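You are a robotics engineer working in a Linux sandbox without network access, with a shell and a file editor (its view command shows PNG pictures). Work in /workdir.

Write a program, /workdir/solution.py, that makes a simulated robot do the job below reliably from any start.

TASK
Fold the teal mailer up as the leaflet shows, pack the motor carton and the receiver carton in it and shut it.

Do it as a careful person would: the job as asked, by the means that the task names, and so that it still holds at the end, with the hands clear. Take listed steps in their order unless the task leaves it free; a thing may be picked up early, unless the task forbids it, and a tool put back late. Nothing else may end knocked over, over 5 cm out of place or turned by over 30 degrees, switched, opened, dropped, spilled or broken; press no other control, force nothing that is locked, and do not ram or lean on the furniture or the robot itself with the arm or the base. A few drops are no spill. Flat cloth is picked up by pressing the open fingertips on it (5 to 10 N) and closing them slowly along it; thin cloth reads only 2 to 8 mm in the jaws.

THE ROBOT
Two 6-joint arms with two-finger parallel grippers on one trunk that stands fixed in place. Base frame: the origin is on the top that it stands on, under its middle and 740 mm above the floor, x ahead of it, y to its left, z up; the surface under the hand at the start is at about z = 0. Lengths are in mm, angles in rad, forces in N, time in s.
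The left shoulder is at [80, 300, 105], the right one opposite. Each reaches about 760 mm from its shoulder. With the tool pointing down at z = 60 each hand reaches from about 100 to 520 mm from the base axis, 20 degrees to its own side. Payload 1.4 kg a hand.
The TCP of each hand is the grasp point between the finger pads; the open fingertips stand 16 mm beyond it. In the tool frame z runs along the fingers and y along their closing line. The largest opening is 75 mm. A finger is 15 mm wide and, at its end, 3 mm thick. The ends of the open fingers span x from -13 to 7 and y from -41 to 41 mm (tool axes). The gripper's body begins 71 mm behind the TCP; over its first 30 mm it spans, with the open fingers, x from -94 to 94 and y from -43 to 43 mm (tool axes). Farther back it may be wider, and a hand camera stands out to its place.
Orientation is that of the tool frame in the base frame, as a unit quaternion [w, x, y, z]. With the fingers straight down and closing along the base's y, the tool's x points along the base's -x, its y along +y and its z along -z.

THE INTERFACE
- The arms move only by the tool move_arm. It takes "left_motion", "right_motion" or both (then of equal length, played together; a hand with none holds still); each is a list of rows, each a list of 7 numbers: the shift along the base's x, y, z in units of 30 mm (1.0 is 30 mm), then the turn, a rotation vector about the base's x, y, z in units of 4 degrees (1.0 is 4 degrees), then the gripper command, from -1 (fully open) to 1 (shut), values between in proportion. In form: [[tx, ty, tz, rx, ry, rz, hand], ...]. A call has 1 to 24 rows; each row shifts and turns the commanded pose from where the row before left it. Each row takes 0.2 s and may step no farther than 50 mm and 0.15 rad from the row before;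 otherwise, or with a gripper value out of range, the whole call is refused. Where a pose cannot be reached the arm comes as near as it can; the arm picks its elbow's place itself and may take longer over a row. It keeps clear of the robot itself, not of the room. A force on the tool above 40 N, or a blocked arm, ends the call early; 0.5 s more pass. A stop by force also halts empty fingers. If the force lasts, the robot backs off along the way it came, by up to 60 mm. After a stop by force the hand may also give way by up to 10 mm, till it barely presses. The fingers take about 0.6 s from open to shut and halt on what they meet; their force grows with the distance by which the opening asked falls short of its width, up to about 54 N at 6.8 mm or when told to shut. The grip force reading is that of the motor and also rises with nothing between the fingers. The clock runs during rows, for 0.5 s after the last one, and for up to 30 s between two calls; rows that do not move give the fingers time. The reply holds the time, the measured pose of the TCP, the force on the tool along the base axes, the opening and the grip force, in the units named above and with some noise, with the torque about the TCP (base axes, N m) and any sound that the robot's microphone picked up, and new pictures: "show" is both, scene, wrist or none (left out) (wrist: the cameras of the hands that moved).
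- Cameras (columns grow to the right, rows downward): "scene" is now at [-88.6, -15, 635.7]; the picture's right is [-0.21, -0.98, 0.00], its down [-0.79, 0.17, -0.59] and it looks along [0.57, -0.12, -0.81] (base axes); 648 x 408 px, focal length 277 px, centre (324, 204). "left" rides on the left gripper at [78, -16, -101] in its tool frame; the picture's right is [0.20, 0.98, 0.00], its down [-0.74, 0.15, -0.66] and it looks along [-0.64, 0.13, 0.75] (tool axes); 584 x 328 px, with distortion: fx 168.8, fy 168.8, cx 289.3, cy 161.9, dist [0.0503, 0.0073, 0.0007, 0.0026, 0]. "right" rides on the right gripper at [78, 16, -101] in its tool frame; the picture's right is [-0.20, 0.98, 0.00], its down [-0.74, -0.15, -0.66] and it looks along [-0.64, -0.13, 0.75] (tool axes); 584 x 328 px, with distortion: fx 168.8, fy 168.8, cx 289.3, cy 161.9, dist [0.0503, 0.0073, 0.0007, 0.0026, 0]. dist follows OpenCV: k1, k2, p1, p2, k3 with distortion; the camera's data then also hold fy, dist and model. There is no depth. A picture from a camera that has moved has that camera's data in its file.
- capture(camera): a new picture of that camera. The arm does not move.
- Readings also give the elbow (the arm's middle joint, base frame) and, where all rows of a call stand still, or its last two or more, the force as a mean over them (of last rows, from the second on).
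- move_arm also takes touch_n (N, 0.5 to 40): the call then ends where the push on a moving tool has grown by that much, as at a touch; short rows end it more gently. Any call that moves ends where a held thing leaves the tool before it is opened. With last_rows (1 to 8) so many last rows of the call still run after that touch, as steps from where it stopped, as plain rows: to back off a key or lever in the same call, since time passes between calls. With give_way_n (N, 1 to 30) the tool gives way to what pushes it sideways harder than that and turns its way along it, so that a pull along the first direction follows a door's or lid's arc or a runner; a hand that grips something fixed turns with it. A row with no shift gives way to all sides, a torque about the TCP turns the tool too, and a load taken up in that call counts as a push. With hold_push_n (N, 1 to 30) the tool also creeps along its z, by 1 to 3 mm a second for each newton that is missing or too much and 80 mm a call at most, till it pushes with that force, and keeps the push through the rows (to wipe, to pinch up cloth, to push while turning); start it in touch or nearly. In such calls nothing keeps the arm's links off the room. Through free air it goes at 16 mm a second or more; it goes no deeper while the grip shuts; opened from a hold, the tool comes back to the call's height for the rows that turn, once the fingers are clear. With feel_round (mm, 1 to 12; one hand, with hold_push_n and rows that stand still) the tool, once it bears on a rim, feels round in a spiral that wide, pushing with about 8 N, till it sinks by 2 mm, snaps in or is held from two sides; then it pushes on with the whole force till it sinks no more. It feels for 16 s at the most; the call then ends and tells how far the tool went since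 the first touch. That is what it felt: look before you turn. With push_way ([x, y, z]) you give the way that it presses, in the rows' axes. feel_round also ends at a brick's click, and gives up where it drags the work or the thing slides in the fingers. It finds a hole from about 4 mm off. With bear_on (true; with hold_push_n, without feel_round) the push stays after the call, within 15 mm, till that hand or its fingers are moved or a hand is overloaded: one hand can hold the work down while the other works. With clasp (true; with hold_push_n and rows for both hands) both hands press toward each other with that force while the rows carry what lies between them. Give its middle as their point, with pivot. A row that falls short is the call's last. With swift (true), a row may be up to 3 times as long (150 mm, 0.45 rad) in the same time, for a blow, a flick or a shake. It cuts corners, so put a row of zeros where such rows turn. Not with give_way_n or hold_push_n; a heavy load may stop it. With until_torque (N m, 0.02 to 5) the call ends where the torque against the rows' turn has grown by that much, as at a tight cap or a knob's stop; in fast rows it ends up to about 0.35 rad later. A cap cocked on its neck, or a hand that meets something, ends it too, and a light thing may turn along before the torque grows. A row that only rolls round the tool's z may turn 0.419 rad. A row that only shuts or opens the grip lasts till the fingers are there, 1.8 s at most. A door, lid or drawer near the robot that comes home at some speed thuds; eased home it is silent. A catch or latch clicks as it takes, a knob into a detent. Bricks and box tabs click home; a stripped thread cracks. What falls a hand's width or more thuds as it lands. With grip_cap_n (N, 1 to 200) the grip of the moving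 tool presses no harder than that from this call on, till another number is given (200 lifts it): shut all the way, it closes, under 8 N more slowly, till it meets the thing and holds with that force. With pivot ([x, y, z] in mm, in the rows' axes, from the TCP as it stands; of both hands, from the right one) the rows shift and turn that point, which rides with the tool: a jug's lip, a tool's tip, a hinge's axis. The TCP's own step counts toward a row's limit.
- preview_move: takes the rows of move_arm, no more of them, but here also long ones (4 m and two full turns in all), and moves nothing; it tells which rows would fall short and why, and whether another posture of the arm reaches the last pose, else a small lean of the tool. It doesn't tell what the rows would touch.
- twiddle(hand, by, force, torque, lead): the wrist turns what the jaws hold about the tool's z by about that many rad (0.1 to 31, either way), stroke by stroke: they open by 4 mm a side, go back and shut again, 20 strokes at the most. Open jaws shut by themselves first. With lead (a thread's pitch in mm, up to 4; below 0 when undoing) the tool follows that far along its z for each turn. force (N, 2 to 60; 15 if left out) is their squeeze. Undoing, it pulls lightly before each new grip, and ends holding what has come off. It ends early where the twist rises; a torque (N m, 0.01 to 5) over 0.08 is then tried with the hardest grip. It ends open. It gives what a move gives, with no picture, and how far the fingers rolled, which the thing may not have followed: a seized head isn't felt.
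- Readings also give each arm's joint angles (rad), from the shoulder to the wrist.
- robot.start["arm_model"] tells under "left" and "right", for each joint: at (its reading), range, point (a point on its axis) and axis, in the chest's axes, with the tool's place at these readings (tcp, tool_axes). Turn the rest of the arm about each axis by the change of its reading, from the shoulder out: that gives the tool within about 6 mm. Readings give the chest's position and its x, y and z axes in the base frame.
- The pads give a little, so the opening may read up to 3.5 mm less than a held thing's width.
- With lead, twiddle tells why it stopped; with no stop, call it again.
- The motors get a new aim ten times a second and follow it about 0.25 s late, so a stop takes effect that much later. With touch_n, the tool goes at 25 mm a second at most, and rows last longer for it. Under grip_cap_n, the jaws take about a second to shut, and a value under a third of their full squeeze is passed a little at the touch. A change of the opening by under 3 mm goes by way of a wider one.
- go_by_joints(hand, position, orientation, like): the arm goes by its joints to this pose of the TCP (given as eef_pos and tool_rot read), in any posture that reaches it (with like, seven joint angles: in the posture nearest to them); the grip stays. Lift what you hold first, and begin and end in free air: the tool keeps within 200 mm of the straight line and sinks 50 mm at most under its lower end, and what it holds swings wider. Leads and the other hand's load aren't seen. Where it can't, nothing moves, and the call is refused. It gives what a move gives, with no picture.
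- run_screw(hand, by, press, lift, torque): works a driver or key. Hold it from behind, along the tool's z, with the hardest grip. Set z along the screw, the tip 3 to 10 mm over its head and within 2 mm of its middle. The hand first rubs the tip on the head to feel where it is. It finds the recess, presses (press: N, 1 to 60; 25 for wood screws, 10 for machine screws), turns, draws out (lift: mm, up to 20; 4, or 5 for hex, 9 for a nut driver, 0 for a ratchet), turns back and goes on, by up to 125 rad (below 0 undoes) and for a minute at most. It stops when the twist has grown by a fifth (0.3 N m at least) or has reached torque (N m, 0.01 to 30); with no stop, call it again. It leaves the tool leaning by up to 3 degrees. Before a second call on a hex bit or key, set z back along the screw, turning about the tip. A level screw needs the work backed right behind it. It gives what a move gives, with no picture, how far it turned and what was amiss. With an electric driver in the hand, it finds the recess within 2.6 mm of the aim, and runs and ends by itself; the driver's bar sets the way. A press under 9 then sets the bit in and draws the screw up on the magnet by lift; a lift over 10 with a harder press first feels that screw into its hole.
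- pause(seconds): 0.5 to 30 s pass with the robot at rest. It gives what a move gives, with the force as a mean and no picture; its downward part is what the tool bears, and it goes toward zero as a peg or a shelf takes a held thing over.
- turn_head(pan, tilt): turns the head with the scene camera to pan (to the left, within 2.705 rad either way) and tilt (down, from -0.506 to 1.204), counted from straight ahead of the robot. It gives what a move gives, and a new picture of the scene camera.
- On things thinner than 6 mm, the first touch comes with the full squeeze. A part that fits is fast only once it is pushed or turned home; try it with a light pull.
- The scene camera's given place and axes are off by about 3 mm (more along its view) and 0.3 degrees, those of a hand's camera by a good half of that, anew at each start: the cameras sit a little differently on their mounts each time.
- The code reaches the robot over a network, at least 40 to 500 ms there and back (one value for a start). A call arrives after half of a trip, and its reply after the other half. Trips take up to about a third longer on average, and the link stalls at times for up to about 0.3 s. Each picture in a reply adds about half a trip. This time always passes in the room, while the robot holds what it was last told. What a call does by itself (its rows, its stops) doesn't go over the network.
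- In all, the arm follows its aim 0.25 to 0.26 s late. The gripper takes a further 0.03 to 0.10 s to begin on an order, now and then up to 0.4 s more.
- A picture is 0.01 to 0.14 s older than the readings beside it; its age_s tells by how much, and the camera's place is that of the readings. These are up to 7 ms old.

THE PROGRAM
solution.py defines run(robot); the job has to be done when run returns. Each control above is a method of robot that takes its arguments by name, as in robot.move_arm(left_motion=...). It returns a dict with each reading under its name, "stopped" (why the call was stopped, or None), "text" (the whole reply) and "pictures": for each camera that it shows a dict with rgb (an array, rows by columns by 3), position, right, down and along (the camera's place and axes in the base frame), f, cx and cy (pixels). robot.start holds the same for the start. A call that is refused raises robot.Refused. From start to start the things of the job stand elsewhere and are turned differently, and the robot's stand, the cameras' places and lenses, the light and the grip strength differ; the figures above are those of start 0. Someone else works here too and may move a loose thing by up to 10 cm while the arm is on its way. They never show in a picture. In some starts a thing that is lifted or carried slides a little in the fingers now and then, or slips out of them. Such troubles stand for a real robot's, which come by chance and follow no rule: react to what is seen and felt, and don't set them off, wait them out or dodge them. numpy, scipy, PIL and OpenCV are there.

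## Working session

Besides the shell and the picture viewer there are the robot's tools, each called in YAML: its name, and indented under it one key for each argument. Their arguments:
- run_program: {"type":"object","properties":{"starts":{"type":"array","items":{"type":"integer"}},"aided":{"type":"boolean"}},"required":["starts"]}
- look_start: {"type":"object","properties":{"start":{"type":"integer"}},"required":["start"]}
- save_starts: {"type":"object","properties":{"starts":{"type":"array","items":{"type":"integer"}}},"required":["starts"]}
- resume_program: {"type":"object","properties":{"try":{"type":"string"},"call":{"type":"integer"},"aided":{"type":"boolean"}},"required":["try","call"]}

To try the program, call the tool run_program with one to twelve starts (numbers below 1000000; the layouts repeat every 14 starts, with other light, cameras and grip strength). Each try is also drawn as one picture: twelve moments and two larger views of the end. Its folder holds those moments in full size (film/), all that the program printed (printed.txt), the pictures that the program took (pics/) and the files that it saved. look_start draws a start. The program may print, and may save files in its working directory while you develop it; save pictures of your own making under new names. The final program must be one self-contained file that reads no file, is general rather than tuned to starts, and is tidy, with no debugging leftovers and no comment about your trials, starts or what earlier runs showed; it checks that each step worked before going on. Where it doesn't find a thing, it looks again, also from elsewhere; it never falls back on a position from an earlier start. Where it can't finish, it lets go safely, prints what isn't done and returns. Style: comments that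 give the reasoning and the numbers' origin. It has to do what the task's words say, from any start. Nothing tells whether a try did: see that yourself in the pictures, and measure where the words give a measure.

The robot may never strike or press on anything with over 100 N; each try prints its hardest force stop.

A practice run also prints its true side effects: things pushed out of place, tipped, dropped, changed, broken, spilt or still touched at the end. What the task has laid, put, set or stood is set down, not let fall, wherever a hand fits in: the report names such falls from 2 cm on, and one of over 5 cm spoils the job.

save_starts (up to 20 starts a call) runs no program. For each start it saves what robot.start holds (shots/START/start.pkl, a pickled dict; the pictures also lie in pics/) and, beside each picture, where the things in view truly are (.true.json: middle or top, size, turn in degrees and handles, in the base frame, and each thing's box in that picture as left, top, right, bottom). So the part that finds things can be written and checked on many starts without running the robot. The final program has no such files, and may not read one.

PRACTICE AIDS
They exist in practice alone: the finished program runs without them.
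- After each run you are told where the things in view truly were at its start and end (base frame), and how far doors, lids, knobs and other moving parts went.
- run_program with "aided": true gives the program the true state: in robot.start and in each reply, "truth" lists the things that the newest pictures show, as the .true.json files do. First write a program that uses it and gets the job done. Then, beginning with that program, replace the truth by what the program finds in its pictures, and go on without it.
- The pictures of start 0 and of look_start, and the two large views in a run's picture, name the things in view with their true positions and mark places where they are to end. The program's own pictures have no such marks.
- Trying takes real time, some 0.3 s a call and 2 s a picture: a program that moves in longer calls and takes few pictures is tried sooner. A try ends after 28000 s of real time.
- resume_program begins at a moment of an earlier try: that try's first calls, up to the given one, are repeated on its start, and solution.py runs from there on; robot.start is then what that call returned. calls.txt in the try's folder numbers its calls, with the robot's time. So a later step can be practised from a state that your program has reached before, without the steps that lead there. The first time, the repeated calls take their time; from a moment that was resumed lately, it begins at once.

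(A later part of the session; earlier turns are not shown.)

run_program:
  starts: [1,2,3,4]
  aided: true

```text
start 1: the program ran to its end; ended at 443 s after 225 calls; force stops 0; side effects: spares box left side is still touched; spares box left inner is still touched; picture: runs/062_start1/film.png
truly, at the start (base frame, mm): teal mailer middle [231.0, -61.0, 2.0], turned 87.0 degrees; motor carton middle [257.0, -393.0, 10.0], turned 126.0 degrees; teal mailer inside top [227.0, -60.0, 3.0], turned 87.0 degrees; receiver carton middle [197.0, 214.0, 9.0], turned -83.0 degrees; new propeller middle [242.0, -585.0, 17.0], turned 90.0 degrees; propeller block middle [242.0, -585.0, 9.0], turned 90.0 degrees; scrap tray middle [102.0, -570.0, 11.0], turned 90.0 degrees; teal mailer right inner wall middle [239.0, 120.0, 2.0], turned to -0.0 degrees (shut 90.0, open 0.0); teal mailer right wall top middle [238.0, 87.0, 2.0], turned to -0.0 degrees (shut 90.0, open 0.0); teal mailer right front ear middle [313.0, 37.0, 2.0], turned to -0.0 degrees (shut 90.0, open 0.0); teal mailer left inner wall middle [223.0, -241.0, 2.0], turned to -0.0 degrees (shut 90.0, open 0.0); wire guard middle [137.0, -800.0, 93.0], turned 90.0 degrees; cracked propeller middle [137.0, -800.0, 67.0], turned 90.0 degrees; teal mailer right outer wall middle [236.0, 53.0, 2.0], turned to -0.0 degrees (shut 90.0, open 0.0); teal mailer left wall top middle [224.0, -208.0, 2.0], turned to -0.0 degrees (shut 90.0, open 0.0); teal mailer left outer wall middle [226.0, -175.0, 2.0], turned to -0.0 degrees (shut 90.0, open 0.0)
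truly, at the end (base frame, mm): teal mailer middle [175.0, 104.0, 139.0], turned -107.0 degrees; motor carton middle [257.0, -393.0, 10.0], turned 126.0 degrees; receiver carton middle [250.0, 290.0, 9.0], turned 50.0 degrees; teal mailer left front ear middle [202.0, 195.0, 145.0], turned to 89.8 degrees (shut 90.0, open 0.0); teal mailer left inner wall middle [223.0, 172.0, 122.0], turned to 121.6 degrees (shut 90.0, open 0.0); teal mailer left outer wall middle [221.0, 176.0, 117.0], turned to 90.4 degrees (shut 90.0, open 0.0); teal mailer front wall middle [166.0, 138.0, 193.0], turned to 71.4 degrees (shut 90.0, open 0.0); teal mailer back wall middle [230.0, 76.0, 121.0], turned to 75.8 degrees (shut 90.0, open 0.0); teal mailer left lid wing middle [324.0, 152.0, 108.0], turned to 1.2 degrees (shut 90.0, open 0.0); teal mailer lid middle [300.0, 73.0, 153.0], turned to -1.1 degrees (shut 90.0, open 0.0); teal mailer right front ear middle [161.0, 63.0, 222.0], turned to 94.1 degrees (shut 90.0, open 0.0); teal mailer right back ear middle [200.0, 21.0, 175.0], turned to 89.3 degrees (shut 90.0, open 0.0); teal mailer right outer wall middle [131.0, 13.0, 178.0], turned to -42.2 degrees (shut 90.0, open 0.0); teal mailer tuck flap middle [368.0, 70.0, 184.0], turned to 0.9 degrees (shut 90.0, open 0.0); teal mailer right lid wing middle [278.0, -8.0, 194.0], turned to -15.3 degrees (shut 90.0, open 0.0); teal mailer right inner wall middle [83.0, -33.0, 175.0], turned to 0.3 degrees (shut 90.0, open 0.0)
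truly, parts that move: teal mailer right inner wall turns from 90 (shut) to 0 (open) degrees: -0 at the start, -3.5 to 7.3 on the way, 0.3 at the end; teal mailer right wall top turns from 90 (shut) to 0 (open) degrees: -0 at the start, -3.7 to 8.1 on the way, -0.3 at the end; teal mailer right front ear turns from 90 (shut) to 0 (open) degrees: -0 at the start, -24 to 160.3 on the way, 94.1 at the end; teal mailer left inner wall turns from 90 (shut) to 0 (open) degrees: -0 at the start, -0 to 121.7 on the way, 121.6 at the end; teal mailer right outer wall turns from 90 (shut) to 0 (open) degrees: -0 at the start, -78.2 to 5.9 on the way, -42.2 at the end; teal mailer left wall top turns from 90 (shut) to 0 (open) degrees: -0 at the start, -0 to 72.5 on the way, 57.8 at the end; teal mailer left outer wall turns from 90 (shut) to 0 (open) degrees: -0 at the start, -0.1 to 91.3 on the way, 90.4 at the end; teal mailer left back ear turns from 90 (shut) to 0 (open) degrees: 0 at the start, -17.1 to 171.7 on the way, 89.8 at the end
folding the left side: a pose was out of reach
folding the left side: a pose was out of reach
^^^^^^^^^^^^^^^^^^^^^^^^^^^^^^^^^^^^^^^^^^^^^^^^^^^^^^^^^^^^^^^^^^^^^^^^^^^^
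  File "solution.py", line 1587, in new
    fn(s,*a,**k); return old(s,*a,**k)
                         ~~~^^^^^^^^^^
  File "solution.py", line 867, in until
    raise GiveUp(what)
<run_path>.GiveUp: folding the left side

start 2: the program ran to its end; ended at 536 s after 263 calls; force stops 0; side effects: spares box left side is still touched; spares box left inner is still touched; spares box front is still touched; picture: runs/062_start2/film.png
truly, at the start (base frame, mm): teal mailer middle [168.0, -101.0, 2.0], turned 112.0 degrees; motor carton middle [224.0, -439.0, 10.0], turned -119.0 degrees; teal mailer inside top [164.0, -103.0, 3.0], turned 112.0 degrees; receiver carton middle [6.0, 126.0, 9.0], turned -68.0 degrees; new propeller middle [192.0, -635.0, 17.0], turned 90.0 degrees; propeller block middle [192.0, -635.0, 9.0], turned 90.0 degrees; scrap tray middle [52.0, -620.0, 11.0], turned 90.0 degrees; wire guard middle [87.0, -850.0, 93.0], turned 90.0 degrees; cracked propeller middle [87.0, -850.0, 67.0], turned 90.0 degrees; teal mailer right front ear middle [201.0, 22.0, 2.0], turned to -0.0 degrees (shut 90.0, open 0.0); teal mailer left inner wall middle [237.0, -268.0, 2.0], turned to -0.0 degrees (shut 90.0, open 0.0); teal mailer right inner wall middle [99.0, 66.0, 2.0], turned to -0.0 degrees (shut 90.0, open 0.0); teal mailer right wall top middle [112.0, 36.0, 2.0], turned to -0.0 degrees (shut 90.0, open 0.0); teal mailer front wall middle [241.0, -71.0, 2.0], turned to 0.0 degrees (shut 90.0, open 0.0); teal mailer right outer wall middle [124.0, 4.0, 2.0], turned to -0.0 degrees (shut 90.0, open 0.0); teal mailer left wall top middle [224.0, -238.0, 2.0], turned to -0.0 degrees (shut 90.0, open 0.0)
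truly, at the end (base frame, mm): teal mailer middle [213.0, 135.0, 102.0], turned -90.0 degrees; motor carton middle [224.0, -439.0, 10.0], turned -119.0 degrees; receiver carton middle [248.0, 290.0, 9.0], turned 50.0 degrees; teal mailer left front ear middle [210.0, 222.0, 137.0], turned to 89.8 degrees (shut 90.0, open 0.0); teal mailer left inner wall middle [237.0, 215.0, 114.0], turned to 122.4 degrees (shut 90.0, open 0.0); teal mailer left outer wall middle [234.0, 220.0, 110.0], turned to 90.4 degrees (shut 90.0, open 0.0); teal mailer left wall top middle [257.0, 221.0, 133.0], turned to 57.0 degrees (shut 90.0, open 0.0); teal mailer front wall middle [192.0, 145.0, 162.0], turned to 74.3 degrees (shut 90.0, open 0.0); teal mailer back wall middle [275.0, 132.0, 85.0], turned to 75.2 degrees (shut 90.0, open 0.0); teal mailer left lid wing middle [341.0, 231.0, 108.0], turned to 1.2 degrees (shut 90.0, open 0.0); teal mailer lid middle [341.0, 139.0, 124.0], turned to -0.8 degrees (shut 90.0, open 0.0); teal mailer right front ear middle [210.0, 68.0, 164.0], turned to 98.3 degrees (shut 90.0, open 0.0); teal mailer right back ear middle [262.0, 56.0, 116.0], turned to 89.1 degrees (shut 90.0, open 0.0); teal mailer right outer wall middle [203.0, 24.0, 111.0], turned to -29.0 degrees (shut 90.0, open 0.0); teal mailer tuck flap middle [405.0, 145.0, 162.0], turned to 0.9 degrees (shut 90.0, open 0.0); teal mailer right lid wing middle [335.0, 52.0, 151.0], turned to 36.3 degrees (shut 90.0, open 0.0)
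truly, parts that move: teal mailer right front ear turns from 90 (shut) to 0 (open) degrees: -0 at the start, -22.4 to 166.9 on the way, 98.3 at the end; teal mailer left inner wall turns from 90 (shut) to 0 (open) degrees: -0 at the start, -0 to 122.6 on the way, 122.4 at the end; teal mailer right inner wall turns from 90 (shut) to 0 (open) degrees: -0 at the start, -0.1 to 0.5 on the way, 0.3 at the end; teal mailer right wall top turns from 90 (shut) to 0 (open) degrees: -0 at the start, -0.1 to 1.1 on the way, 0.1 at the end; teal mailer front wall turns from 90 (shut) to 0 (open) degrees: 0 at the start, 0 to 145 on the way, 74.3 at the end; teal mailer right outer wall turns from 90 (shut) to 0 (open) degrees: -0 at the start, -52.9 to 6 on the way, -29 at the end; teal mailer left wall top turns from 90 (shut) to 0 (open) degrees: -0 at the start, -0 to 68.7 on the way, 57 at the end; teal mailer left outer wall turns from 90 (shut) to 0 (open) degrees: -0 at the start, -0.1 to 90.4 on the way, 90.4 at the end
folding the left side: the mailer has not come along
folding the left side: the mailer is not in sight
^^^^^^^^^^^^^^^^^^^^^^^^^^^^^^^^^^^^^^^^^^^^^^^^^^^^^^^^^^^^^^^^^^^^^^^^^^^^
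  File "solution.py", line 1587, in new
    fn(s,*a,**k); return old(s,*a,**k)
                         ~~~^^^^^^^^^^
  File "solution.py", line 867, in until
    raise GiveUp(what)
<run_path>.GiveUp: folding the left side

start 3: the program ran to its end; ended at 507 s after 237 calls; force stops 0; side effects: spares box left side is still touched; spares box left inner is still touched; spares box front is still touched; picture: runs/062_start3/film.png
truly, at the start (base frame, mm): teal mailer middle [175.0, -112.0, 2.0], turned 53.0 degrees; motor carton middle [293.0, -361.0, 10.0], turned -180.0 degrees; teal mailer inside top [172.0, -110.0, 3.0], turned 53.0 degrees; receiver carton middle [257.0, 241.0, 9.0], turned -106.0 degrees; teal mailer front wall middle [238.0, -159.0, 2.0], turned to 0.0 degrees (shut 90.0, open 0.0); teal mailer left front ear middle [177.0, -240.0, 2.0], turned to -0.0 degrees (shut 90.0, open 0.0); teal mailer right front ear middle [298.0, -77.0, 2.0], turned to -0.0 degrees (shut 90.0, open 0.0); teal mailer right inner wall middle [282.0, 33.0, 2.0], turned to -0.0 degrees (shut 90.0, open 0.0); teal mailer left outer wall middle [107.0, -204.0, 2.0], turned to -0.0 degrees (shut 90.0, open 0.0); teal mailer right outer wall middle [243.0, -20.0, 2.0], turned to -0.0 degrees (shut 90.0, open 0.0); teal mailer right wall top middle [263.0, 7.0, 2.0], turned to -0.0 degrees (shut 90.0, open 0.0); teal mailer left wall top middle [87.0, -231.0, 2.0], turned to -0.0 degrees (shut 90.0, open 0.0); new propeller middle [242.0, -585.0, 17.0], turned 90.0 degrees; propeller block middle [242.0, -585.0, 9.0], turned 90.0 degrees; teal mailer left inner wall middle [67.0, -257.0, 2.0], turned to -0.0 degrees (shut 90.0, open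 0.0); teal mailer right back ear middle [172.0, 16.0, 2.0], turned to 0.0 degrees (shut 90.0, open 0.0)
truly, at the end (base frame, mm): teal mailer middle [165.0, 148.0, 101.0], turned -121.0 degrees; motor carton middle [293.0, -361.0, 10.0], turned -180.0 degrees; receiver carton middle [248.0, 290.0, 9.0], turned -130.0 degrees; teal mailer left front ear middle [206.0, 231.0, 121.0], turned to 89.8 degrees (shut 90.0, open 0.0); teal mailer left inner wall middle [226.0, 207.0, 101.0], turned to 122.6 degrees (shut 90.0, open 0.0); teal mailer left outer wall middle [226.0, 213.0, 96.0], turned to 90.4 degrees (shut 90.0, open 0.0); teal mailer left wall top middle [246.0, 207.0, 120.0], turned to 56.8 degrees (shut 90.0, open 0.0); teal mailer left back ear middle [253.0, 183.0, 73.0], turned to 89.8 degrees (shut 90.0, open 0.0); teal mailer front wall middle [153.0, 178.0, 157.0], turned to 74.0 degrees (shut 90.0, open 0.0); teal mailer back wall middle [219.0, 108.0, 81.0], turned to 59.1 degrees (shut 90.0, open 0.0); teal mailer left lid wing middle [331.0, 155.0, 73.0], turned to 1.2 degrees (shut 90.0, open 0.0); teal mailer right front ear middle [131.0, 104.0, 173.0], turned to 99.7 degrees (shut 90.0, open 0.0); teal mailer lid middle [286.0, 78.0, 105.0], turned to -0.7 degrees (shut 90.0, open 0.0); teal mailer right back ear middle [176.0, 53.0, 126.0], turned to 89.5 degrees (shut 90.0, open 0.0); teal mailer right outer wall middle [103.0, 60.0, 129.0], turned to -25.8 degrees (shut 90.0, open 0.0); teal mailer tuck flap middle [351.0, 49.0, 127.0], turned to 0.9 degrees (shut 90.0, open 0.0)
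truly, parts that move: teal mailer front wall turns from 90 (shut) to 0 (open) degrees: 0 at the start, 0 to 146 on the way, 74 at the end; teal mailer left front ear turns from 90 (shut) to 0 (open) degrees: -0 at the start, -25.6 to 162.5 on the way, 89.8 at the end; teal mailer right front ear turns from 90 (shut) to 0 (open) degrees: -0 at the start, -25.6 to 161.1 on the way, 99.7 at the end; teal mailer right inner wall turns from 90 (shut) to 0 (open) degrees: -0 at the start, -0.1 to 0.3 on the way, -0.1 at the end; teal mailer left outer wall turns from 90 (shut) to 0 (open) degrees: -0 at the start, -0.1 to 90.4 on the way, 90.4 at the end; teal mailer right outer wall turns from 90 (shut) to 0 (open) degrees: -0 at the start, -50.9 to 5.9 on the way, -25.8 at the end; teal mailer right wall top turns from 90 (shut) to 0 (open) degrees: -0 at the start, -0.1 to 0.8 on the way, -0.1 at the end; teal mailer left wall top turns from 90 (shut) to 0 (open) degrees: -0 at the start, -0 to 64.4 on the way, 56.8 at the end
folding the left side: the mailer has not come along
folding the left side: the mailer has not come along
^^^^^^^^^^^^^^^^^^^^^^^^^^^^^^^^^^^^^^^^^^^^^^^^^^^^^^^^^^^^^^^^^^^^^^^^^^^^
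  File "solution.py", line 1587, in new
    fn(s,*a,**k); return old(s,*a,**k)
                         ~~~^^^^^^^^^^
  File "solution.py", line 867, in until
    raise GiveUp(what)
<run_path>.GiveUp: folding the left side

start 4: the program ran to its end; ended at 438 s after 227 calls; force stops 0; side effects: none; picture: runs/062_start4/film.png
truly, at the start (base frame, mm): teal mailer middle [282.0, -81.0, 2.0], turned 55.0 degrees; motor carton middle [251.0, -448.0, 10.0], turned -119.0 degrees; teal mailer inside top [279.0, -79.0, 3.0], turned 55.0 degrees; receiver carton middle [308.0, 159.0, 9.0], turned 37.0 degrees; scrap tray middle [152.0, -620.0, 11.0], turned 90.0 degrees; new propeller middle [292.0, -635.0, 17.0], turned 90.0 degrees; teal mailer right inner wall middle [385.0, 67.0, 2.0], turned to -0.0 degrees (shut 90.0, open 0.0); teal mailer right wall top middle [366.0, 40.0, 2.0], turned to -0.0 degrees (shut 90.0, open 0.0); teal mailer right back ear middle [276.0, 46.0, 2.0], turned to 0.0 degrees (shut 90.0, open 0.0); teal mailer right lid wing middle [207.0, 86.0, 2.0], turned to 0.0 degrees (shut 90.0, open 0.0); teal mailer right outer wall middle [347.0, 12.0, 2.0], turned to -0.0 degrees (shut 90.0, open 0.0); teal mailer left inner wall middle [179.0, -230.0, 2.0], turned to -0.0 degrees (shut 90.0, open 0.0); wire guard middle [187.0, -850.0, 93.0], turned 90.0 degrees; cracked propeller middle [187.0, -850.0, 67.0], turned 90.0 degrees; teal mailer left wall top middle [197.0, -203.0, 2.0], turned to -0.0 degrees (shut 90.0, open 0.0); teal mailer left front ear middle [288.0, -209.0, 2.0], turned to -0.0 degrees (shut 90.0, open 0.0)
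truly, at the end (base frame, mm): teal mailer middle [252.0, -70.0, 2.0], turned -102.0 degrees; motor carton middle [251.0, -448.0, 10.0], turned -119.0 degrees; teal mailer inside top [256.0, -71.0, 3.0], turned -102.0 degrees; receiver carton middle [247.0, 292.0, 9.0], turned 50.0 degrees; teal mailer right inner wall middle [213.0, -247.0, 3.0], turned to 0.8 degrees (shut 90.0, open 0.0); teal mailer right wall top middle [220.0, -215.0, 2.0], turned to 1.1 degrees (shut 90.0, open 0.0); teal mailer right lid wing middle [309.0, -179.0, 105.0], turned to 0.5 degrees (shut 90.0, open 0.0); teal mailer right outer wall middle [227.0, -182.0, 2.0], turned to 0.3 degrees (shut 90.0, open 0.0); teal mailer right front ear middle [197.0, -149.0, 34.0], turned to 65.2 degrees (shut 90.0, open 0.0); teal mailer right back ear middle [271.0, -157.0, 35.0], turned to 88.7 degrees (shut 90.0, open 0.0); teal mailer left inner wall middle [277.0, 43.0, 80.0], turned to 31.5 degrees (shut 90.0, open 0.0); teal mailer left wall top middle [279.0, 53.0, 49.0], turned to 33.0 degrees (shut 90.0, open 0.0); teal mailer lid middle [330.0, -87.0, 106.0], turned to 0.6 degrees (shut 90.0, open 0.0); teal mailer front wall middle [198.0, -58.0, 31.0], turned to 77.3 degrees (shut 90.0, open 0.0); teal mailer back wall middle [308.0, -83.0, 31.0], turned to 73.2 degrees (shut 90.0, open 0.0); teal mailer left outer wall middle [274.0, 32.0, 24.0], turned to 46.4 degrees (shut 90.0, open 0.0)
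truly, parts that move: teal mailer right inner wall turns from 90 (shut) to 0 (open) degrees: -0 at the start, -0 to 0.8 on the way, 0.8 at the end; teal mailer right wall top turns from 90 (shut) to 0 (open) degrees: -0 at the start, -0 to 1.1 on the way, 1.1 at the end; teal mailer right back ear turns from 90 (shut) to 0 (open) degrees: 0 at the start, -18.1 to 171.3 on the way, 88.7 at the end; teal mailer right lid wing turns from 90 (shut) to 0 (open) degrees: 0 at the start, 0 to 0.6 on the way, 0.5 at the end; teal mailer right outer wall turns from 90 (shut) to 0 (open) degrees: -0 at the start, -0 to 6 on the way, 0.3 at the end; teal mailer left inner wall turns from 90 (shut) to 0 (open) degrees: -0 at the start, -0 to 63.2 on the way, 31.5 at the end; teal mailer left wall top turns from 90 (shut) to 0 (open) degrees: -0 at the start, -0 to 62.9 on the way, 33 at the end; teal mailer left front ear turns from 90 (shut) to 0 (open) degrees: -0 at the start, -21.7 to 162.3 on the way, 83.4 at the end
folding the left side: a pose was out of reach
withdrawing the left hand: a pose was out of reach
folding the left side: the left outer wall has not come up
folding the left side: the left outer wall has not come up
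^^^^^^^^^^^^^^^^^^^^^^^^^^^^^^^^^^^^^^^^^^^^^^^^^^^^^^^^^^^^^^^^^^^^^^^^^^^^
  File "solution.py", line 1587, in new
    fn(s,*a,**k); return old(s,*a,**k)
                         ~~~^^^^^^^^^^
  File "solution.py", line 867, in until
    raise GiveUp(what)
<run_path>.GiveUp: folding the left side
```

```bash
cd /workdir; cut -c1-210 runs/062_start3/log.txt | grep -v "^  File\|^    [a-zA-Z^~]\|^     \|Traceback\|stroke\|calibrate\|CARTON" | sed -n 3,90p
```

```text
== #15 t40 real 80 moving the motor carton aside
== #16 t40 real 87 moving the receiver carton aside
== #31 t73 real 136 folding the front wall
== #31 t73 real 136 turning the blank
#51 t112 front_wall [242. -40.  94.] err [-0.  -0.2  0.1] tilt 0 
== #53 t122 real 243 lifting the front wall's edge
#60 t136 flick [242. -40.  94.] err [ 0.4 -0.1  0.1] tilt 0 front=11(-0)
   peek#62 front_wall:1211 [242. -40.  94.] 0 r [-121.   20.    1.] F [ 0.  0. -1.] w 0.0 front=11
   peek#64 front_wall:1212 [242. -40.  94.] 0 r [-97.  21.   2.] F [ 3. -0. -1.] w 0.0 
   peek#66 front_wall:1213 [242. -40.  94.] 0 r [-30.  22.  43.] F [ 4.  0. -3.] w 0.0 front=113
   peek#68 front_wall:1214 [242. -40.  94.] 0 r [-10.  21.  26.] F [  7.  -0. -13.] w 0.0 front=146 Lfe=-26 Rfe=-26
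#74 t159 front_wall [242. -40.  94.] err [0.2 0.1 0.3] tilt 0 front=79(+0) Lfe=-10(+1) Rfe=-10(+5)
== #74 t159 real 344 folding the back wall
== #74 t159 real 344 turning the blank round
#83 t181 swing [238. -14.   0.] err [-0.5 -0.5  0.6] tilt 0 Rfe=-10(+1)
   peek#88 back_wall:1252 [240. -14.   2.] 0 r [105.  45. 162.] F [-1. -1.  0.] w 0.0 back=69 front=79 Lfe=-10 lid=9
   peek#96 back_wall:1257 [240. -14.   2.] 0 r [-62.  40. 136.] F [-0.  1. -0.] w 0.0 back=126 Rfe=-10
   peek#98 back_wall:1259 [240. -14.   2.] 0 r [18. 33. 35.] F [-3.  0. -3.] w 0.0 back=137 lid=2
   peek#100 back_wall:1260 [205. -10. -11.] 0 r [52. 42. -1.] F [-4.  2. -5.] w 0.0 back=120 Rwing=4
#106 t235 back_wall [205. -10. -12.] err [-0.6 -0.8  0.7] tilt 0 
== #106 t235 real 512 folding the right back ear
  ELBOW 353
#111 t246 hold_front [254.  -7.   8.] err [-0.7 -0.7  0. ] tilt 0 back=73(-1) front=90(+1)
#118 t268 back_ear [254.  -7.   8.] err [-0.7 -0.7 -0.1] tilt 0 back=58(-1) Rbe=90(+1)
== #118 t268 real 605 folding the right front ear
#123 t281 front_ear [254.  -7.   8.] err [-0.9 -0.5  0.2] tilt 0 
== #124 t287 real 667 folding the left back ear
#129 t292 let_go [254.  -7.   8.] err [-0.5  0.1  0. ] tilt 0 Rfe=84(+5)
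#134 t303 hold_front [256. -65. -13.] err [-0.3  1.3  0.2] tilt 0 
#141 t325 back_ear [256. -65. -13.] err [-0.9  0.4  0.4] tilt 0 Lbe=90(-0)
== #141 t325 real 791 folding the left front ear
#146 t338 front_ear [256. -66. -13.] err [-0.6  1.3  0.2] tilt 0 Lfe=85(+5)
== #147 t344 real 850 folding the left side
#153 t357 right_back_wall [255. -66. -13.] err [-0.4  1.   0.1] tilt 0 back=75(-1)
   peek#157 side_wall:1365 [256. -69. -13.] 0 l [-15. 198.  15.] F [0. 0. 0.] w 0.0 back=73 front=90 Lbe=90 Lfe=85 Linner=5 Louter=9 Ltop=5 Rbe=89 Rfe=84
   peek#159 side_wall:1366 [256. -69. -13.] 0 l [-15.  85. 113.] F [ 2. -3. -1.] w 0.0 Lfe=89 Louter=84
#160 t370 side_wall [256. -69. -13.] err [-1.6 -0.1  0.2] tilt 0 Lfe=89(+1) Linner=7(-7) Louter=84(-1) Ltop=8(+17)
   peek#163 side_wall:1382 [256. -69. -13.] 0 l [-12.  59.  34.] F [ 1. -1. -3.] w 54.2 Linner=67 Louter=90 Ltop=56
   peek#167 side_wall:1384 [253. -58. -13.] 0 l [-17.  66.   9.] F [ 0.  0. -2.] w 30.8 front=80 Linner=94 Ltop=64 Rwing=1
#169 t387 side_wall [253. -58. -13.] err [-0.7  0.   0. ] tilt 0 front=80(+1) Linner=94(-29) Louter=89(-5) Ltop=64(+26)
   OVERRIDE Linner Ltop
   peek#171 seat:1394 [256. -54. -13.] 3 l [-16.  78.  14.] F [ 0. -0.  1.] w 9.2 Linner=117
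   peek#173 seat:1396 [255. -50. -14.] 0 l [-19.  78.   5.] F [ 1. -0. -8.] w 9.2 
  #174 TEXT ['stopped in row 3 (left hand): the held thing left the tool; the commanded pose is now the measured one']
   peek#176 seat:1398 [259. -55. -13.] 1 l [-17.  78.   6.] F [ 0. -0.  0.] w 9.2 
  #178 TEXT ['stopped in row 5 (left hand): the held thing left the tool; the commanded pose is now the measured one']
   peek#180 seat:1394 [261. -55. -13.] 4 l [-17.  78.  14.] F [-1. -0.  2.] w 9.0 back=70 Ltop=60
  #181 TEXT ['stopped in row 5 (left hand): the held thing left the tool; the commanded pose is now the measured one']
   peek#183 seat:1396 [260. -52. -13.] 0 l [-20.  78.   5.] F [ 0. -0. -7.] w 9.8 
   peek#185 seat:1398 [260. -52. -14.] 0 l [-21.  76.   6.] F [ 0. -0. -0.] w 9.6 
   peek#188 seat:1394 [262. -52. -13.] 4 l [-18.  77.  15.] F [-0. -1.  1.] w 9.2 
   peek#190 seat:1396 [258. -48. -14.] 0 l [-22.  78.   5.] F [ 1. -1. -9.] w 9.6 
   peek#192 seat:1398 [261. -52. -14.] 1 l [-21.  77.   7.] F [ 1. -1. -1.] w 9.2 
   peek#195 seat:1394 [262. -52. -13.] 4 l [-19.  77.  15.] F [-0. -1.  1.] w 8.6 
   peek#197 seat:1396 [261. -52. -13.] 0 l [-21.  78.   6.] F [ 1. -1. -8.] w 8.8 
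   peek#199 seat:1398 [261. -52. -14.] 0 l [-22.  77.   7.] F [ 1. -1. -1.] w 8.8 
#205 t443 seat [185. 142. -30.] err [ 36.8 -55.2  41.3] tilt 31 back=66(+17) front=78(+22) Lbe=90(-65) Linner=121(-31) Lwing=1(+13) Louter=90(-1) Ltop=59(+31) lid=-0(-3) Rfe=83(-102) Router=-0(+90)
   OVERRIDE back front Lbe Linner Lwing Ltop Rfe Router x y yaw
#210 t457 hold_front [181. 146. -31.] err [ 46.5 -81.3  57.9] tilt 31 back=66(+8) front=78(+27) Lbe=90(-109) Linner=119(+2) Lwing=1(-21) Louter=90(-37) Ltop=61(-3) Rfe=98(-15)
   OVERRIDE back front Lbe Lwing Louter x y yaw
PRINT folding the left side: the mailer has not come along
#221 t473 look_round [173. 144. -31.] err [62.1  0.1 -9.3] tilt 37 Lbe=90(+0) Lwing=1(+75) Louter=90(+2) Rfe=98(-63) Router=-26(+115) tuck=1(-8)
   OVERRIDE back front Lwing Rfe Router x y yaw
#226 t489 hold_front [172. 149. -30.] err [ 60.4 -78.1  41. ] tilt 35 back=63(+24) front=76(-15) Lbe=90(-110) Lfe=90(-55) Linner=120(-122) Lwing=1(-16) Louter=90(-37) Ltop=60(-52) lid=-0(-11) Rfe=100(-70) Rwing
   OVERRIDE back front Lbe Lfe Linner Lwing Louter Ltop lid Rfe Rwing Router x y yaw
PRINT folding the left side: the mailer has not come along
#237 t506 look_round [165. 148. -31.] err [ 69.4 -18.1  -7.6] tilt 44 back=59(+66) Lbe=90(+0) Lfe=90(-90) Linner=123(-112) Lwing=1(+109) Louter=90(+12) Ltop=57(-36) lid=-1(-2) Rbe=90(+30) Rfe=100(+0) Router=-26
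   OVERRIDE back front Lfe Linner Lwing Louter Ltop Rbe Router tuck x y yaw
<run_path>.GiveUp: folding the left side

END real 1307
```

```bash
cd /workdir; for n in 1 2 4; do echo "--- $n"; cut -c1-250 runs/062_start$n/log.txt | grep -v "^  File\|^    [a-zA-Z^~]\|^     \|Traceback" | sed -n '/folding the left side/,$p' | head -24; done
```

```text
--- 1
== #141 t312 real 789 folding the left side
#147 t325 right_back_wall [257. -75. -13.] err [-1.1 -0.3 -0.2] tilt 0 back=80(-2)
   peek#151 side_wall:1365 [257. -76. -13.] 0 l [ -9. 195.  15.] F [-0. -1. -1.] w 0.0 back=78 front=90 Lbe=90 Lfe=83 Linner=5 Louter=10 Ltop=6 Rbe=89 Rfe=82
   peek#153 side_wall:1366 [257. -76. -13.] 0 l [-10.  81. 113.] F [ 0. -2. -1.] w 0.0 Lfe=89 Louter=86
#154 t336 side_wall [257. -76. -13.] err [-0.8  0.3 -0.5] tilt 0 Lfe=89(+1) Linner=7(-9) Louter=86(+9) Ltop=8(-9)
   peek#157 side_wall:1382 [257. -76. -13.] 0 l [-10.  59.  33.] F [ 0.  0. -2.] w 54.2 Linner=60 Louter=90 Ltop=64
   peek#161 side_wall:1384 [255. -66. -13.] 0 l [-14.  66.  10.] F [ 0.  0. -2.] w 30.8 front=79 Linner=86 Ltop=72
#163 t352 side_wall [255. -66. -13.] err [-1.2 -1.  -0.5] tilt 0 front=79(+1) Linner=86(-21) Louter=89(+6) Ltop=72(+17)
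   OVERRIDE Linner
  #164 TEXT ['stopped in row 4 (left hand): the held thing left the tool; the commanded pose is now the measured one']
   peek#166 seat:1394 [255. -62. -13.] 2 l [-14.  77.  13.] F [0. 0. 1.] w 9.2 Linner=113 Ltop=66
   peek#168 seat:1396 [253. -61. -13.] 0 l [-14.  77.   6.] F [  1.  -0. -10.] w 9.2 
  #169 TEXT ['stopped in row 3 (left hand): the held thing left the tool; the commanded pose is now the measured one']
   peek#171 seat:1398 [256. -66. -13.] 1 l [-13.  78.   8.] F [ 0. -0. -1.] w 9.0 
   peek#174 seat:1394 [257. -66. -14.] 7 l [-14.  77.  17.] F [ 0. -0. -1.] w 9.0 
  #175 TEXT ['stopped in row 6 (left hand): the held thing left the tool; the commanded pose is now the measured one']
   peek#177 seat:1396 [257. -64. -14.] 0 l [-17.  77.   5.] F [ 0.  0. -8.] w 10.0 
   peek#179 seat:1398 [257. -64. -14.] 0 l [-15.  77.   5.] F [ 0. -0. -0.] w 9.8 
   peek#182 seat:1394 [257. -64. -13.] 6 l [-14.  78.  17.] F [ 0. -0. -1.] w 9.0 
   peek#184 seat:1396 [256. -62. -14.] 0 l [-17.  78.   6.] F [ 1. -0. -9.] w 9.2 
   peek#186 seat:1398 [256. -63. -14.] 0 l [-15.  78.   7.] F [ 1. -0. -1.] w 9.0 Ltop=63
   peek#189 seat:1394 [258. -65. -13.] 7 l [-15.  78.  17.] F [ 1. -0. -1.] w 8.8 Linner=117
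   peek#191 seat:1396 [258. -65. -14.] 0 l [-19.  79.   7.] F [ 1. -0. -9.] w 8.8 
   peek#193 seat:1398 [258. -65. -14.] 0 l [-18.  78.   7.] F [ 1. -0. -1.] w 8.8 
--- 2
== #168 t389 real 925 folding the left side
#174 t401 right_back_wall [256. -71. -13.] err [-0.1  1.2 -0.1] tilt 0 back=80(-1)
   peek#178 side_wall:1365 [256. -73. -13.] 0 l [-13. 198.  14.] F [-0. -1. -1.] w 0.0 back=79 front=90 Lbe=89 Lfe=84 Linner=4 Louter=9 Ltop=5 Rbe=89 Rfe=86
   peek#180 side_wall:1366 [256. -73. -13.] 0 l [-13.  83. 111.] F [-1.  1.  0.] w 0.0 Lfe=89 Louter=85
#181 t413 side_wall [256. -73. -13.] err [-0.7  0.4 -0.4] tilt 0 Lfe=89(+1) Linner=7(-6) Louter=85(+5) Ltop=8(-7)
   peek#184 side_wall:1382 [256. -73. -13.] 0 l [-11.  58.  31.] F [-0.  1. -1.] w 54.2 Linner=56 Louter=90 Ltop=69
   peek#188 side_wall:1384 [254. -62. -14.] 0 l [-17.  67.   8.] F [-0.  0. -1.] w 30.6 front=80 Linner=90
#190 t429 side_wall [254. -62. -14.] err [-0.9  0.2  0.5] tilt 0 front=80(+1) Linner=90(-26) Louter=90(+1) Ltop=68(+22)
   OVERRIDE Linner Ltop
   peek#192 seat:1394 [257. -57. -14.] 3 l [-16.  78.  13.] F [-0. -0.  2.] w 9.2 Linner=112
   peek#194 seat:1396 [256. -56. -14.] 0 l [-17.  77.   4.] F [ 0. -0. -8.] w 9.2 
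  #195 TEXT ['stopped in row 3 (left hand): the held thing left the tool; the commanded pose is now the measured one']
   peek#197 seat:1398 [258. -59. -14.] 0 l [-17.  78.   6.] F [ 0. -0.  0.] w 9.2 
   peek#200 seat:1394 [258. -58. -14.] 5 l [-15.  78.  14.] F [-1. -0.  1.] w 9.0 Linner=116 Ltop=64
  #201 TEXT ['stopped in row 5 (left hand): the held thing left the tool; the commanded pose is now the measured one']
  #202 TEXT ['stopped in row 2 (left hand): the held thing left the tool; the commanded pose is now the measured one']
  #203 TEXT ['stopped in row 2 (left hand): the held thing left the tool; the commanded pose is now the measured one']
   peek#205 seat:1396 [260. -60. -13.] 0 l [-19.  77.   5.] F [ 0.  0. -7.] w 9.0 
   peek#207 seat:1398 [260. -60. -13.] 0 l [-17.  77.   6.] F [0. 0. 0.] w 9.0 
   peek#210 seat:1394 [259. -58. -13.] 5 l [-16.  78.  14.] F [-0. -0.  1.] w 9.0 
   peek#212 seat:1396 [257. -55. -14.] 0 l [-20.  77.   5.] F [ 1. -0. -8.] w 9.2 
   peek#214 seat:1398 [257. -55. -14.] 0 l [-18.  77.   6.] F [ 1. -1. -1.] w 9.2 
   peek#217 seat:1394 [261. -58. -14.] 5 l [-19.  77.  15.] F [-0. -0.  1.] w 8.6 
   peek#219 seat:1396 [260. -58. -14.] 0 l [-21.  77.   6.] F [ 1. -0. -9.] w 8.6 
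--- 4
== #141 t294 real 756 folding the left side
#147 t307 right_back_wall [257. -69. -13.] err [-0.6 -0.6  0. ] tilt 0 back=80(-2)
   peek#151 side_wall:1365 [255. -69. -13.] 0 l [-10. 195.  13.] F [-0. -1. -0.] w 0.0 back=78 front=90 Lbe=89 Lfe=83 Linner=5 Louter=10 Ltop=5 Rbe=89 Rfe=84
   peek#153 side_wall:1366 [255. -69. -13.] 0 l [ -8.  81. 113.] F [ 0. -1. -0.] w 0.0 Lfe=89 Louter=86
#154 t318 side_wall [255. -69. -13.] err [-0.2  0.   0. ] tilt 0 Lfe=89(+2) Linner=7(-5) Louter=86(+9) Ltop=7(-5)
   peek#157 side_wall:1382 [255. -69. -13.] 0 l [-10.  60.  32.] F [-0.  0. -2.] w 53.8 Linner=63 Louter=90 Ltop=63
  #158 TEXT ['right hand out of reach, approached as far as the arm can: row 2 (row 2: the arm would meet the other arm; short by 10.0 mm and 0.035 rad)']
PRINT folding the left side: a pose was out of reach
  #161 TEXT ['left hand out of reach, approached as far as the arm can: row 2 (row 2: the arm would meet the other arm; short by 11.0 mm and 0.0 rad)']
PRINT withdrawing the left hand: a pose was out of reach
#169 t341 look_round [256. -71. -11.] err [-0.1  0.  -0.4] tilt 0 back=74(-2) front=77(+1) Linner=32(-28) Louter=47(-2) Ltop=33(+28)
   OVERRIDE Linner Ltop
#174 t350 hold_front [253. -67. -14.] err [-0.9 -0.3  0.4] tilt 0 front=91(+0) Rfe=66(+25)
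   OVERRIDE Rfe
#180 t363 right_back_wall [250. -66. -12.] err [-0.1 -0.1  0.2] tilt 0 back=80(-2) Rfe=66(+0)
   peek#184 side_wall:1365 [251. -70. -14.] 0 l [-20. 200.  19.] F [ 1. -5. -4.] w 0.0 Linner=32 Louter=47 Ltop=33 Rfe=66
   peek#186 side_wall:1366 [251. -70. -14.] 0 l [-17.  85. 119.] F [ 2. -5. -2.] w 0.0 
#187 t374 side_wall [251. -70. -14.] err [-0.4  0.1  0.5] tilt 0 Linner=32(-1) Ltop=33(+1)
PRINT folding the left side: the left outer wall has not come up
  ELBOW 354
  ELBOW 353
#198 t389 look_round [253. -70. -13.] err [ 0.3 -0.1  0.3] tilt 0 back=73(-1) front=77(+1)
#203 t398 hold_front [251. -66. -14.] err [-0.5 -0.2  0.4] tilt 0 front=91(-0) Rfe=53(+14)
#209 t411 right_back_wall [249. -65. -12.] err [-0.6 -0.1 -0.2] tilt 0 back=80(-2)
```

```bash
cd /workdir; grep -l -i "click" runs/0[3-5]*/log.txt | tr '\n' ' '; for r in $(grep -l -i "click" runs/0[3-5]*/log.txt | tail -2); do echo "=== $r"; grep -v "^#.* err " $r | cut -c1-170 | head -60; done
```

```text
runs/041_start6/log.txt runs/045_start6/log.txt runs/046_start6/log.txt runs/047_start6/log.txt runs/048_start6/log.txt runs/050_start6/log.txt runs/051_start6/log.txt === runs/050_start6/log.txt
     [232. -20.   0.] tilt 0 front=83 Lfe=-14 Rfe=-14 
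     [232. -20.   0.] tilt 0  
     [233. -19.   1.] tilt 0 back=69 lid=9 tuck=2 
     [233. -19.   1.] tilt 0  
     [233. -19.   1.] tilt 0 back=31 lid=1 
     [233. -20.   1.] tilt 0  
     [233. -20.   1.] tilt 0 back=126 lid=7 
     [233. -20.   1.] tilt 0  
     [233. -20.   1.] tilt 0 back=139 Lbe=-5 lid=2 Rbe=-4 
     [233. -20.   1.] tilt 0 back=146 Lbe=-19 Rbe=-19 
     [233. -20.   1.] tilt 0 Lbe=-23 Rbe=-23 
     [233. -20.   1.] tilt 0 front=80 Lbe=-11 Rbe=-11 
     [233. -20.   1.] tilt 0  
     [233. -20.   1.] tilt 0 back=83 
     [232. -20.   2.] tilt 0  
     [250. -10.   8.] tilt 0 front=89 
     [250. -10.   8.] tilt 0  
     [249. -11.   8.] tilt 0 Rbe=50 
     [249. -10.   8.] tilt 0  
     [249. -10.   8.] tilt 0 back=60 Rbe=172 
     [249. -10.   8.] tilt 0  
     [249. -10.   8.] tilt 0 back=66 Rbe=94 
     [249. -10.   8.] tilt 0  
     [250. -10.   8.] tilt 0 Rfe=166 
     [250. -10.   8.] tilt 0  
     [250. -10.   8.] tilt 0 Rfe=90 
     [250. -10.   8.] tilt 0  
     [250. -10.   8.] tilt 0 front=83 
     [250. -10.   8.] tilt 0  
     [249. -10.   8.] tilt 0  
     [254. -72. -13.] tilt 0 front=90 
     [254. -72. -13.] tilt 0  
     [253. -73. -14.] tilt 0 back=67 Lbe=-9 
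     [253. -73. -13.] tilt 0 back=78 Lbe=44 
     [253. -73. -13.] tilt 0  
     [253. -73. -14.] tilt 0 back=59 Lbe=172 
     [253. -73. -14.] tilt 0  
     [253. -73. -14.] tilt 0 back=64 Lbe=93 
     [253. -73. -14.] tilt 0  
     [253. -73. -14.] tilt 0 Lfe=166 
     [253. -73. -14.] tilt 0  
     [253. -73. -14.] tilt 0 Lfe=90 
     [253. -73. -14.] tilt 0  
     [253. -73. -14.] tilt 3 back=93 front=93 Lwing=5 lid=4 
     [253. -73. -14.] tilt 3  
     [253. -73. -14.] tilt 0 back=84 front=90 Lwing=2 lid=1 
     [253. -73. -14.] tilt 0  
     [255. -75. -13.] tilt 8 Rout=5 
     [255. -75. -13.] tilt 8  
     [255. -74. -13.] tilt 0 back=82 Lin=5 Lout=8 Ltop=5 Rout=1 
     [255. -74. -14.] tilt 0 Lout=86 Ltop=7 
     [255. -74. -14.] tilt 0  
     [255. -74. -14.] tilt 0 Lout=89 Ltop=4 
     [255. -74. -14.] tilt 0 Lin=11 Ltop=59 
     [255. -74. -14.] tilt 0  
     [255. -74. -14.] tilt 0 Lin=24 Ltop=88 
     [255. -74. -14.] tilt 0  
     [255. -74. -14.] tilt 0 front=84 
     [255. -74. -14.] tilt 0  
     [255. -82. -13.] tilt 0 Lbe=89 Lin=72 Ltop=91 
=== runs/051_start6/log.txt
     [252. -10.   7.] tilt 2 back=91 front=91 Lbe=89 Lfe=89 Lin=99 Lout=90 Ltop=80 
     [249.  -4.   8.] tilt 7 Rfe=89 
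     [249.  -3.   8.] tilt 7  
     [252.  -2.   8.] tilt 1 Rin=3 Rout=6 Rtop=4 
     [256.  20.  13.] tilt 0 front=88 Rbe=93 Rin=8 Rwing=2 Rout=61 Rtop=9 
     [256.  20.  13.] tilt 0  
     [254.  39.  14.] tilt 0 Rin=4 Rout=81 Rtop=5 
     [254.  38.  13.] tilt 0 Rin=36 Rout=90 Rtop=91 
     [254.  38.  13.] tilt 0  
     [254.  36.  13.] tilt 0 back=83 
     [254.  36.  13.] tilt 0  
     [252.  16.  15.] tilt 0 Rbe=90 Rin=68 
     [252.  16.  15.] tilt 0  
  TEXT ['stopped in row 5 (right hand): the held thing left the tool; the commanded pose is now the measured one']
     [253.  17.  15.] tilt 1 Rin=109 Rtop=71 
grip 8.6
  TEXT ['heard: click']
     [250.  13.  15.] tilt 0 Rin=100 Rtop=80 
grip 9.2
     [256.  20.  16.] tilt 2  
     [255.  21.  15.] tilt 0  
```

```bash
cd /workdir; grep -v "^#.* err " runs/050_start6/log.txt | cut -c1-170 | sed -n 61,90p; for r in 041 045 046 047 048; do echo "=== $r"; grep -B7 -i "click" runs/${r}_start6/log.txt | cut -c1-150 | tail -9; done; grep -n "def side" -A22 dev/sim.py | head -5; grep -n "slot\|tab\|ear" dev/sim.py | cut -c1-260
```

```text
     [255. -82. -13.] tilt 0  
     [255. -83. -13.] tilt 1 Lin=97 Ltop=75 
     [255. -83. -13.] tilt 1 Lin=107 Ltop=70 
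grip 16.1
     [255. -83. -13.] tilt 1  
     [254. -73. -14.] tilt 0  
     [255. -73. -14.] tilt 0 Lin=110 
  TEXT ['heard: click']
     [254. -73. -14.] tilt 0 Lin=99 Ltop=81 
grip 6.6
     [255. -72. -14.] tilt 0  
     [254. -71. -14.] tilt 0  
     [253. -11.   7.] tilt 1 front=88 
     [253. -11.   7.] tilt 1  
     [252. -11.   7.] tilt 2 back=91 front=91 lid=5 Rwing=5 
     [252. -11.   7.] tilt 2  
     [252. -10.   7.] tilt 2 lid=1 Rwing=1 
     [252. -10.   7.] tilt 2  
     [249.  -4.   8.] tilt 7  
     [249.  -3.   8.] tilt 7  
     [252.  -2.   8.] tilt 1 Rin=3 Rout=6 Rtop=3 
     [256.  19.  13.] tilt 0 front=88 Rin=7 Rout=61 Rtop=9 
     [256.  19.  13.] tilt 0  
     [254.  26.  12.] tilt 0 Rin=3 Rout=87 Rtop=4 
     [254.  25.  12.] tilt 0 Rin=12 Rout=90 Rtop=56 
     [254.  25.  12.] tilt 0  
     [254.  25.  12.] tilt 0 Rtop=99 
     [254.  25.  12.] tilt 0  
     [254.  25.  12.] tilt 0 lid=-2 
     [254.  25.  12.] tilt 0 Rbe=92 
=== 041
start [89.7, 72.5, 106.5, 64.2, 82.4] 0.0
#110 t268.5 r [-1.  79.1 83.1] err [-1.   4.1 -1.9] F [ 1.5 -4.7 -0.7] w 0.0
     [249.  17.   9.] tilt 0 back=64 front=82 Rbe=89 Rfe=89 Rin=106 Rout=90 Rtop=72 
  TEXT ['heard: click']
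=== 045
  TEXT ['stopped in row 4 (right hand): the held thing left the tool; the commanded pose is now the measured one']
#104 t259.6 r [-13.3  80.3  30.9] err [ 1.2 -2.8  2.9] F [ 0.1  0.1 -1.5] w 9.2
     [247.  17.   9.] tilt 0 back=64 front=82 Rbe=89 Rfe=90 Rin=110 Rout=90 Rtop=70 
9.6 [89.9, 70.2, 109.9, 64.2, 82.4] 9.2 4.4
#105 t261.0 r [-13.6  81.1  28.1] err [ 1.1 -3.   3.1] F [ 0.2  0.1 -5.6] w 9.5
     [247.  18.   9.] tilt 0 Rin=101 Rtop=80 
down4 25 [89.6, 79.7, 100.6, 64.2, 82.4] 9.5 5.3
  TEXT ['heard: click']
=== 046
  TEXT ['stopped in row 4 (right hand): the held thing left the tool; the commanded pose is now the measured one']
#104 t259.6 r [-13.3  80.3  30.9] err [ 1.2 -2.8  2.9] F [ 0.1  0.1 -1.5] w 9.2
     [247.  17.   9.] tilt 0 back=64 front=82 Rbe=89 Rfe=90 Rin=110 Rout=90 Rtop=70 
  TEXT ['heard: click']
=== 047
#145 t354.1 l [-19.  76.  28.] err [-4. -2. -0.] F [ 0.6  0.3 -0.2] w 36.0
     [249. -68. -14.] tilt 0 back=64 front=82 Lbe=89 Lfe=89 Lin=108 Lout=90 Ltop=70 Rbe=89 Rout=90 Rtop=84 
  TEXT ['stopped in row 4 (left hand): the held thing left the tool; the commanded pose is now the measured one']
#147 t358.1 l [-18.1  78.3  28. ] err [-1.1 -1.2 -0. ] F [ 0.2  0.3 -0. ] w 9.2
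     [251. -68. -14.] tilt 0 Lin=110 
  TEXT ['heard: click']
=== 048
#101 t247.9 r [-10.9  80.9   7.6] err [-5.4  3.9 -4.4] F [-0.1  0.2  2.6] w 9.9
     [247.  -9.   9.] tilt 0  
#102 t249.7 r [-8.4 79.3 28. ] err [-1.9  2.4 -0. ] F [0.1 0.1 0.4] w 14.6
     [248.  -9.   9.] tilt 0  
#103 t252.0 r [-18.   81.   78.8] err [-1.5  0.2 -1.2] F [-0.   0.2  0.5] w 29.6
#104 t255.6 r [-9.4 81.9 61.9] err [-2.6  2.4 -2.1] F [  0.1  -0.1 -15.7] w 0.0
     [249.  -7.   9.] tilt 0 Rin=99 
  TEXT ['heard: click']
18:        ear=[(52,80),(107.3,80),(106.5,100.5),(91.5,124.3),(57,124.3),(52.5,120)]
19:        P[n+'fe']=('front',(0,s*79.7),(s,0,0),m([(-u,v) for u,v in ear]),55)
20:        P[n+'be']=('back',(0,s*79.7),(s,0,0),m(ear),55)
44:        W=G('table',box(-300,edge,-700,450,-30,0),(190,205,210),'friction="1" contype="1" conaffinity="14"').replace('type="mesh" mesh="table"',f'type="box" pos="{f3([edge/2-150,-125,-15])}" size="{f3([edge/2+150,575,15])}"')+G('pole',cyl((0,0,40),(0,0,500)
```

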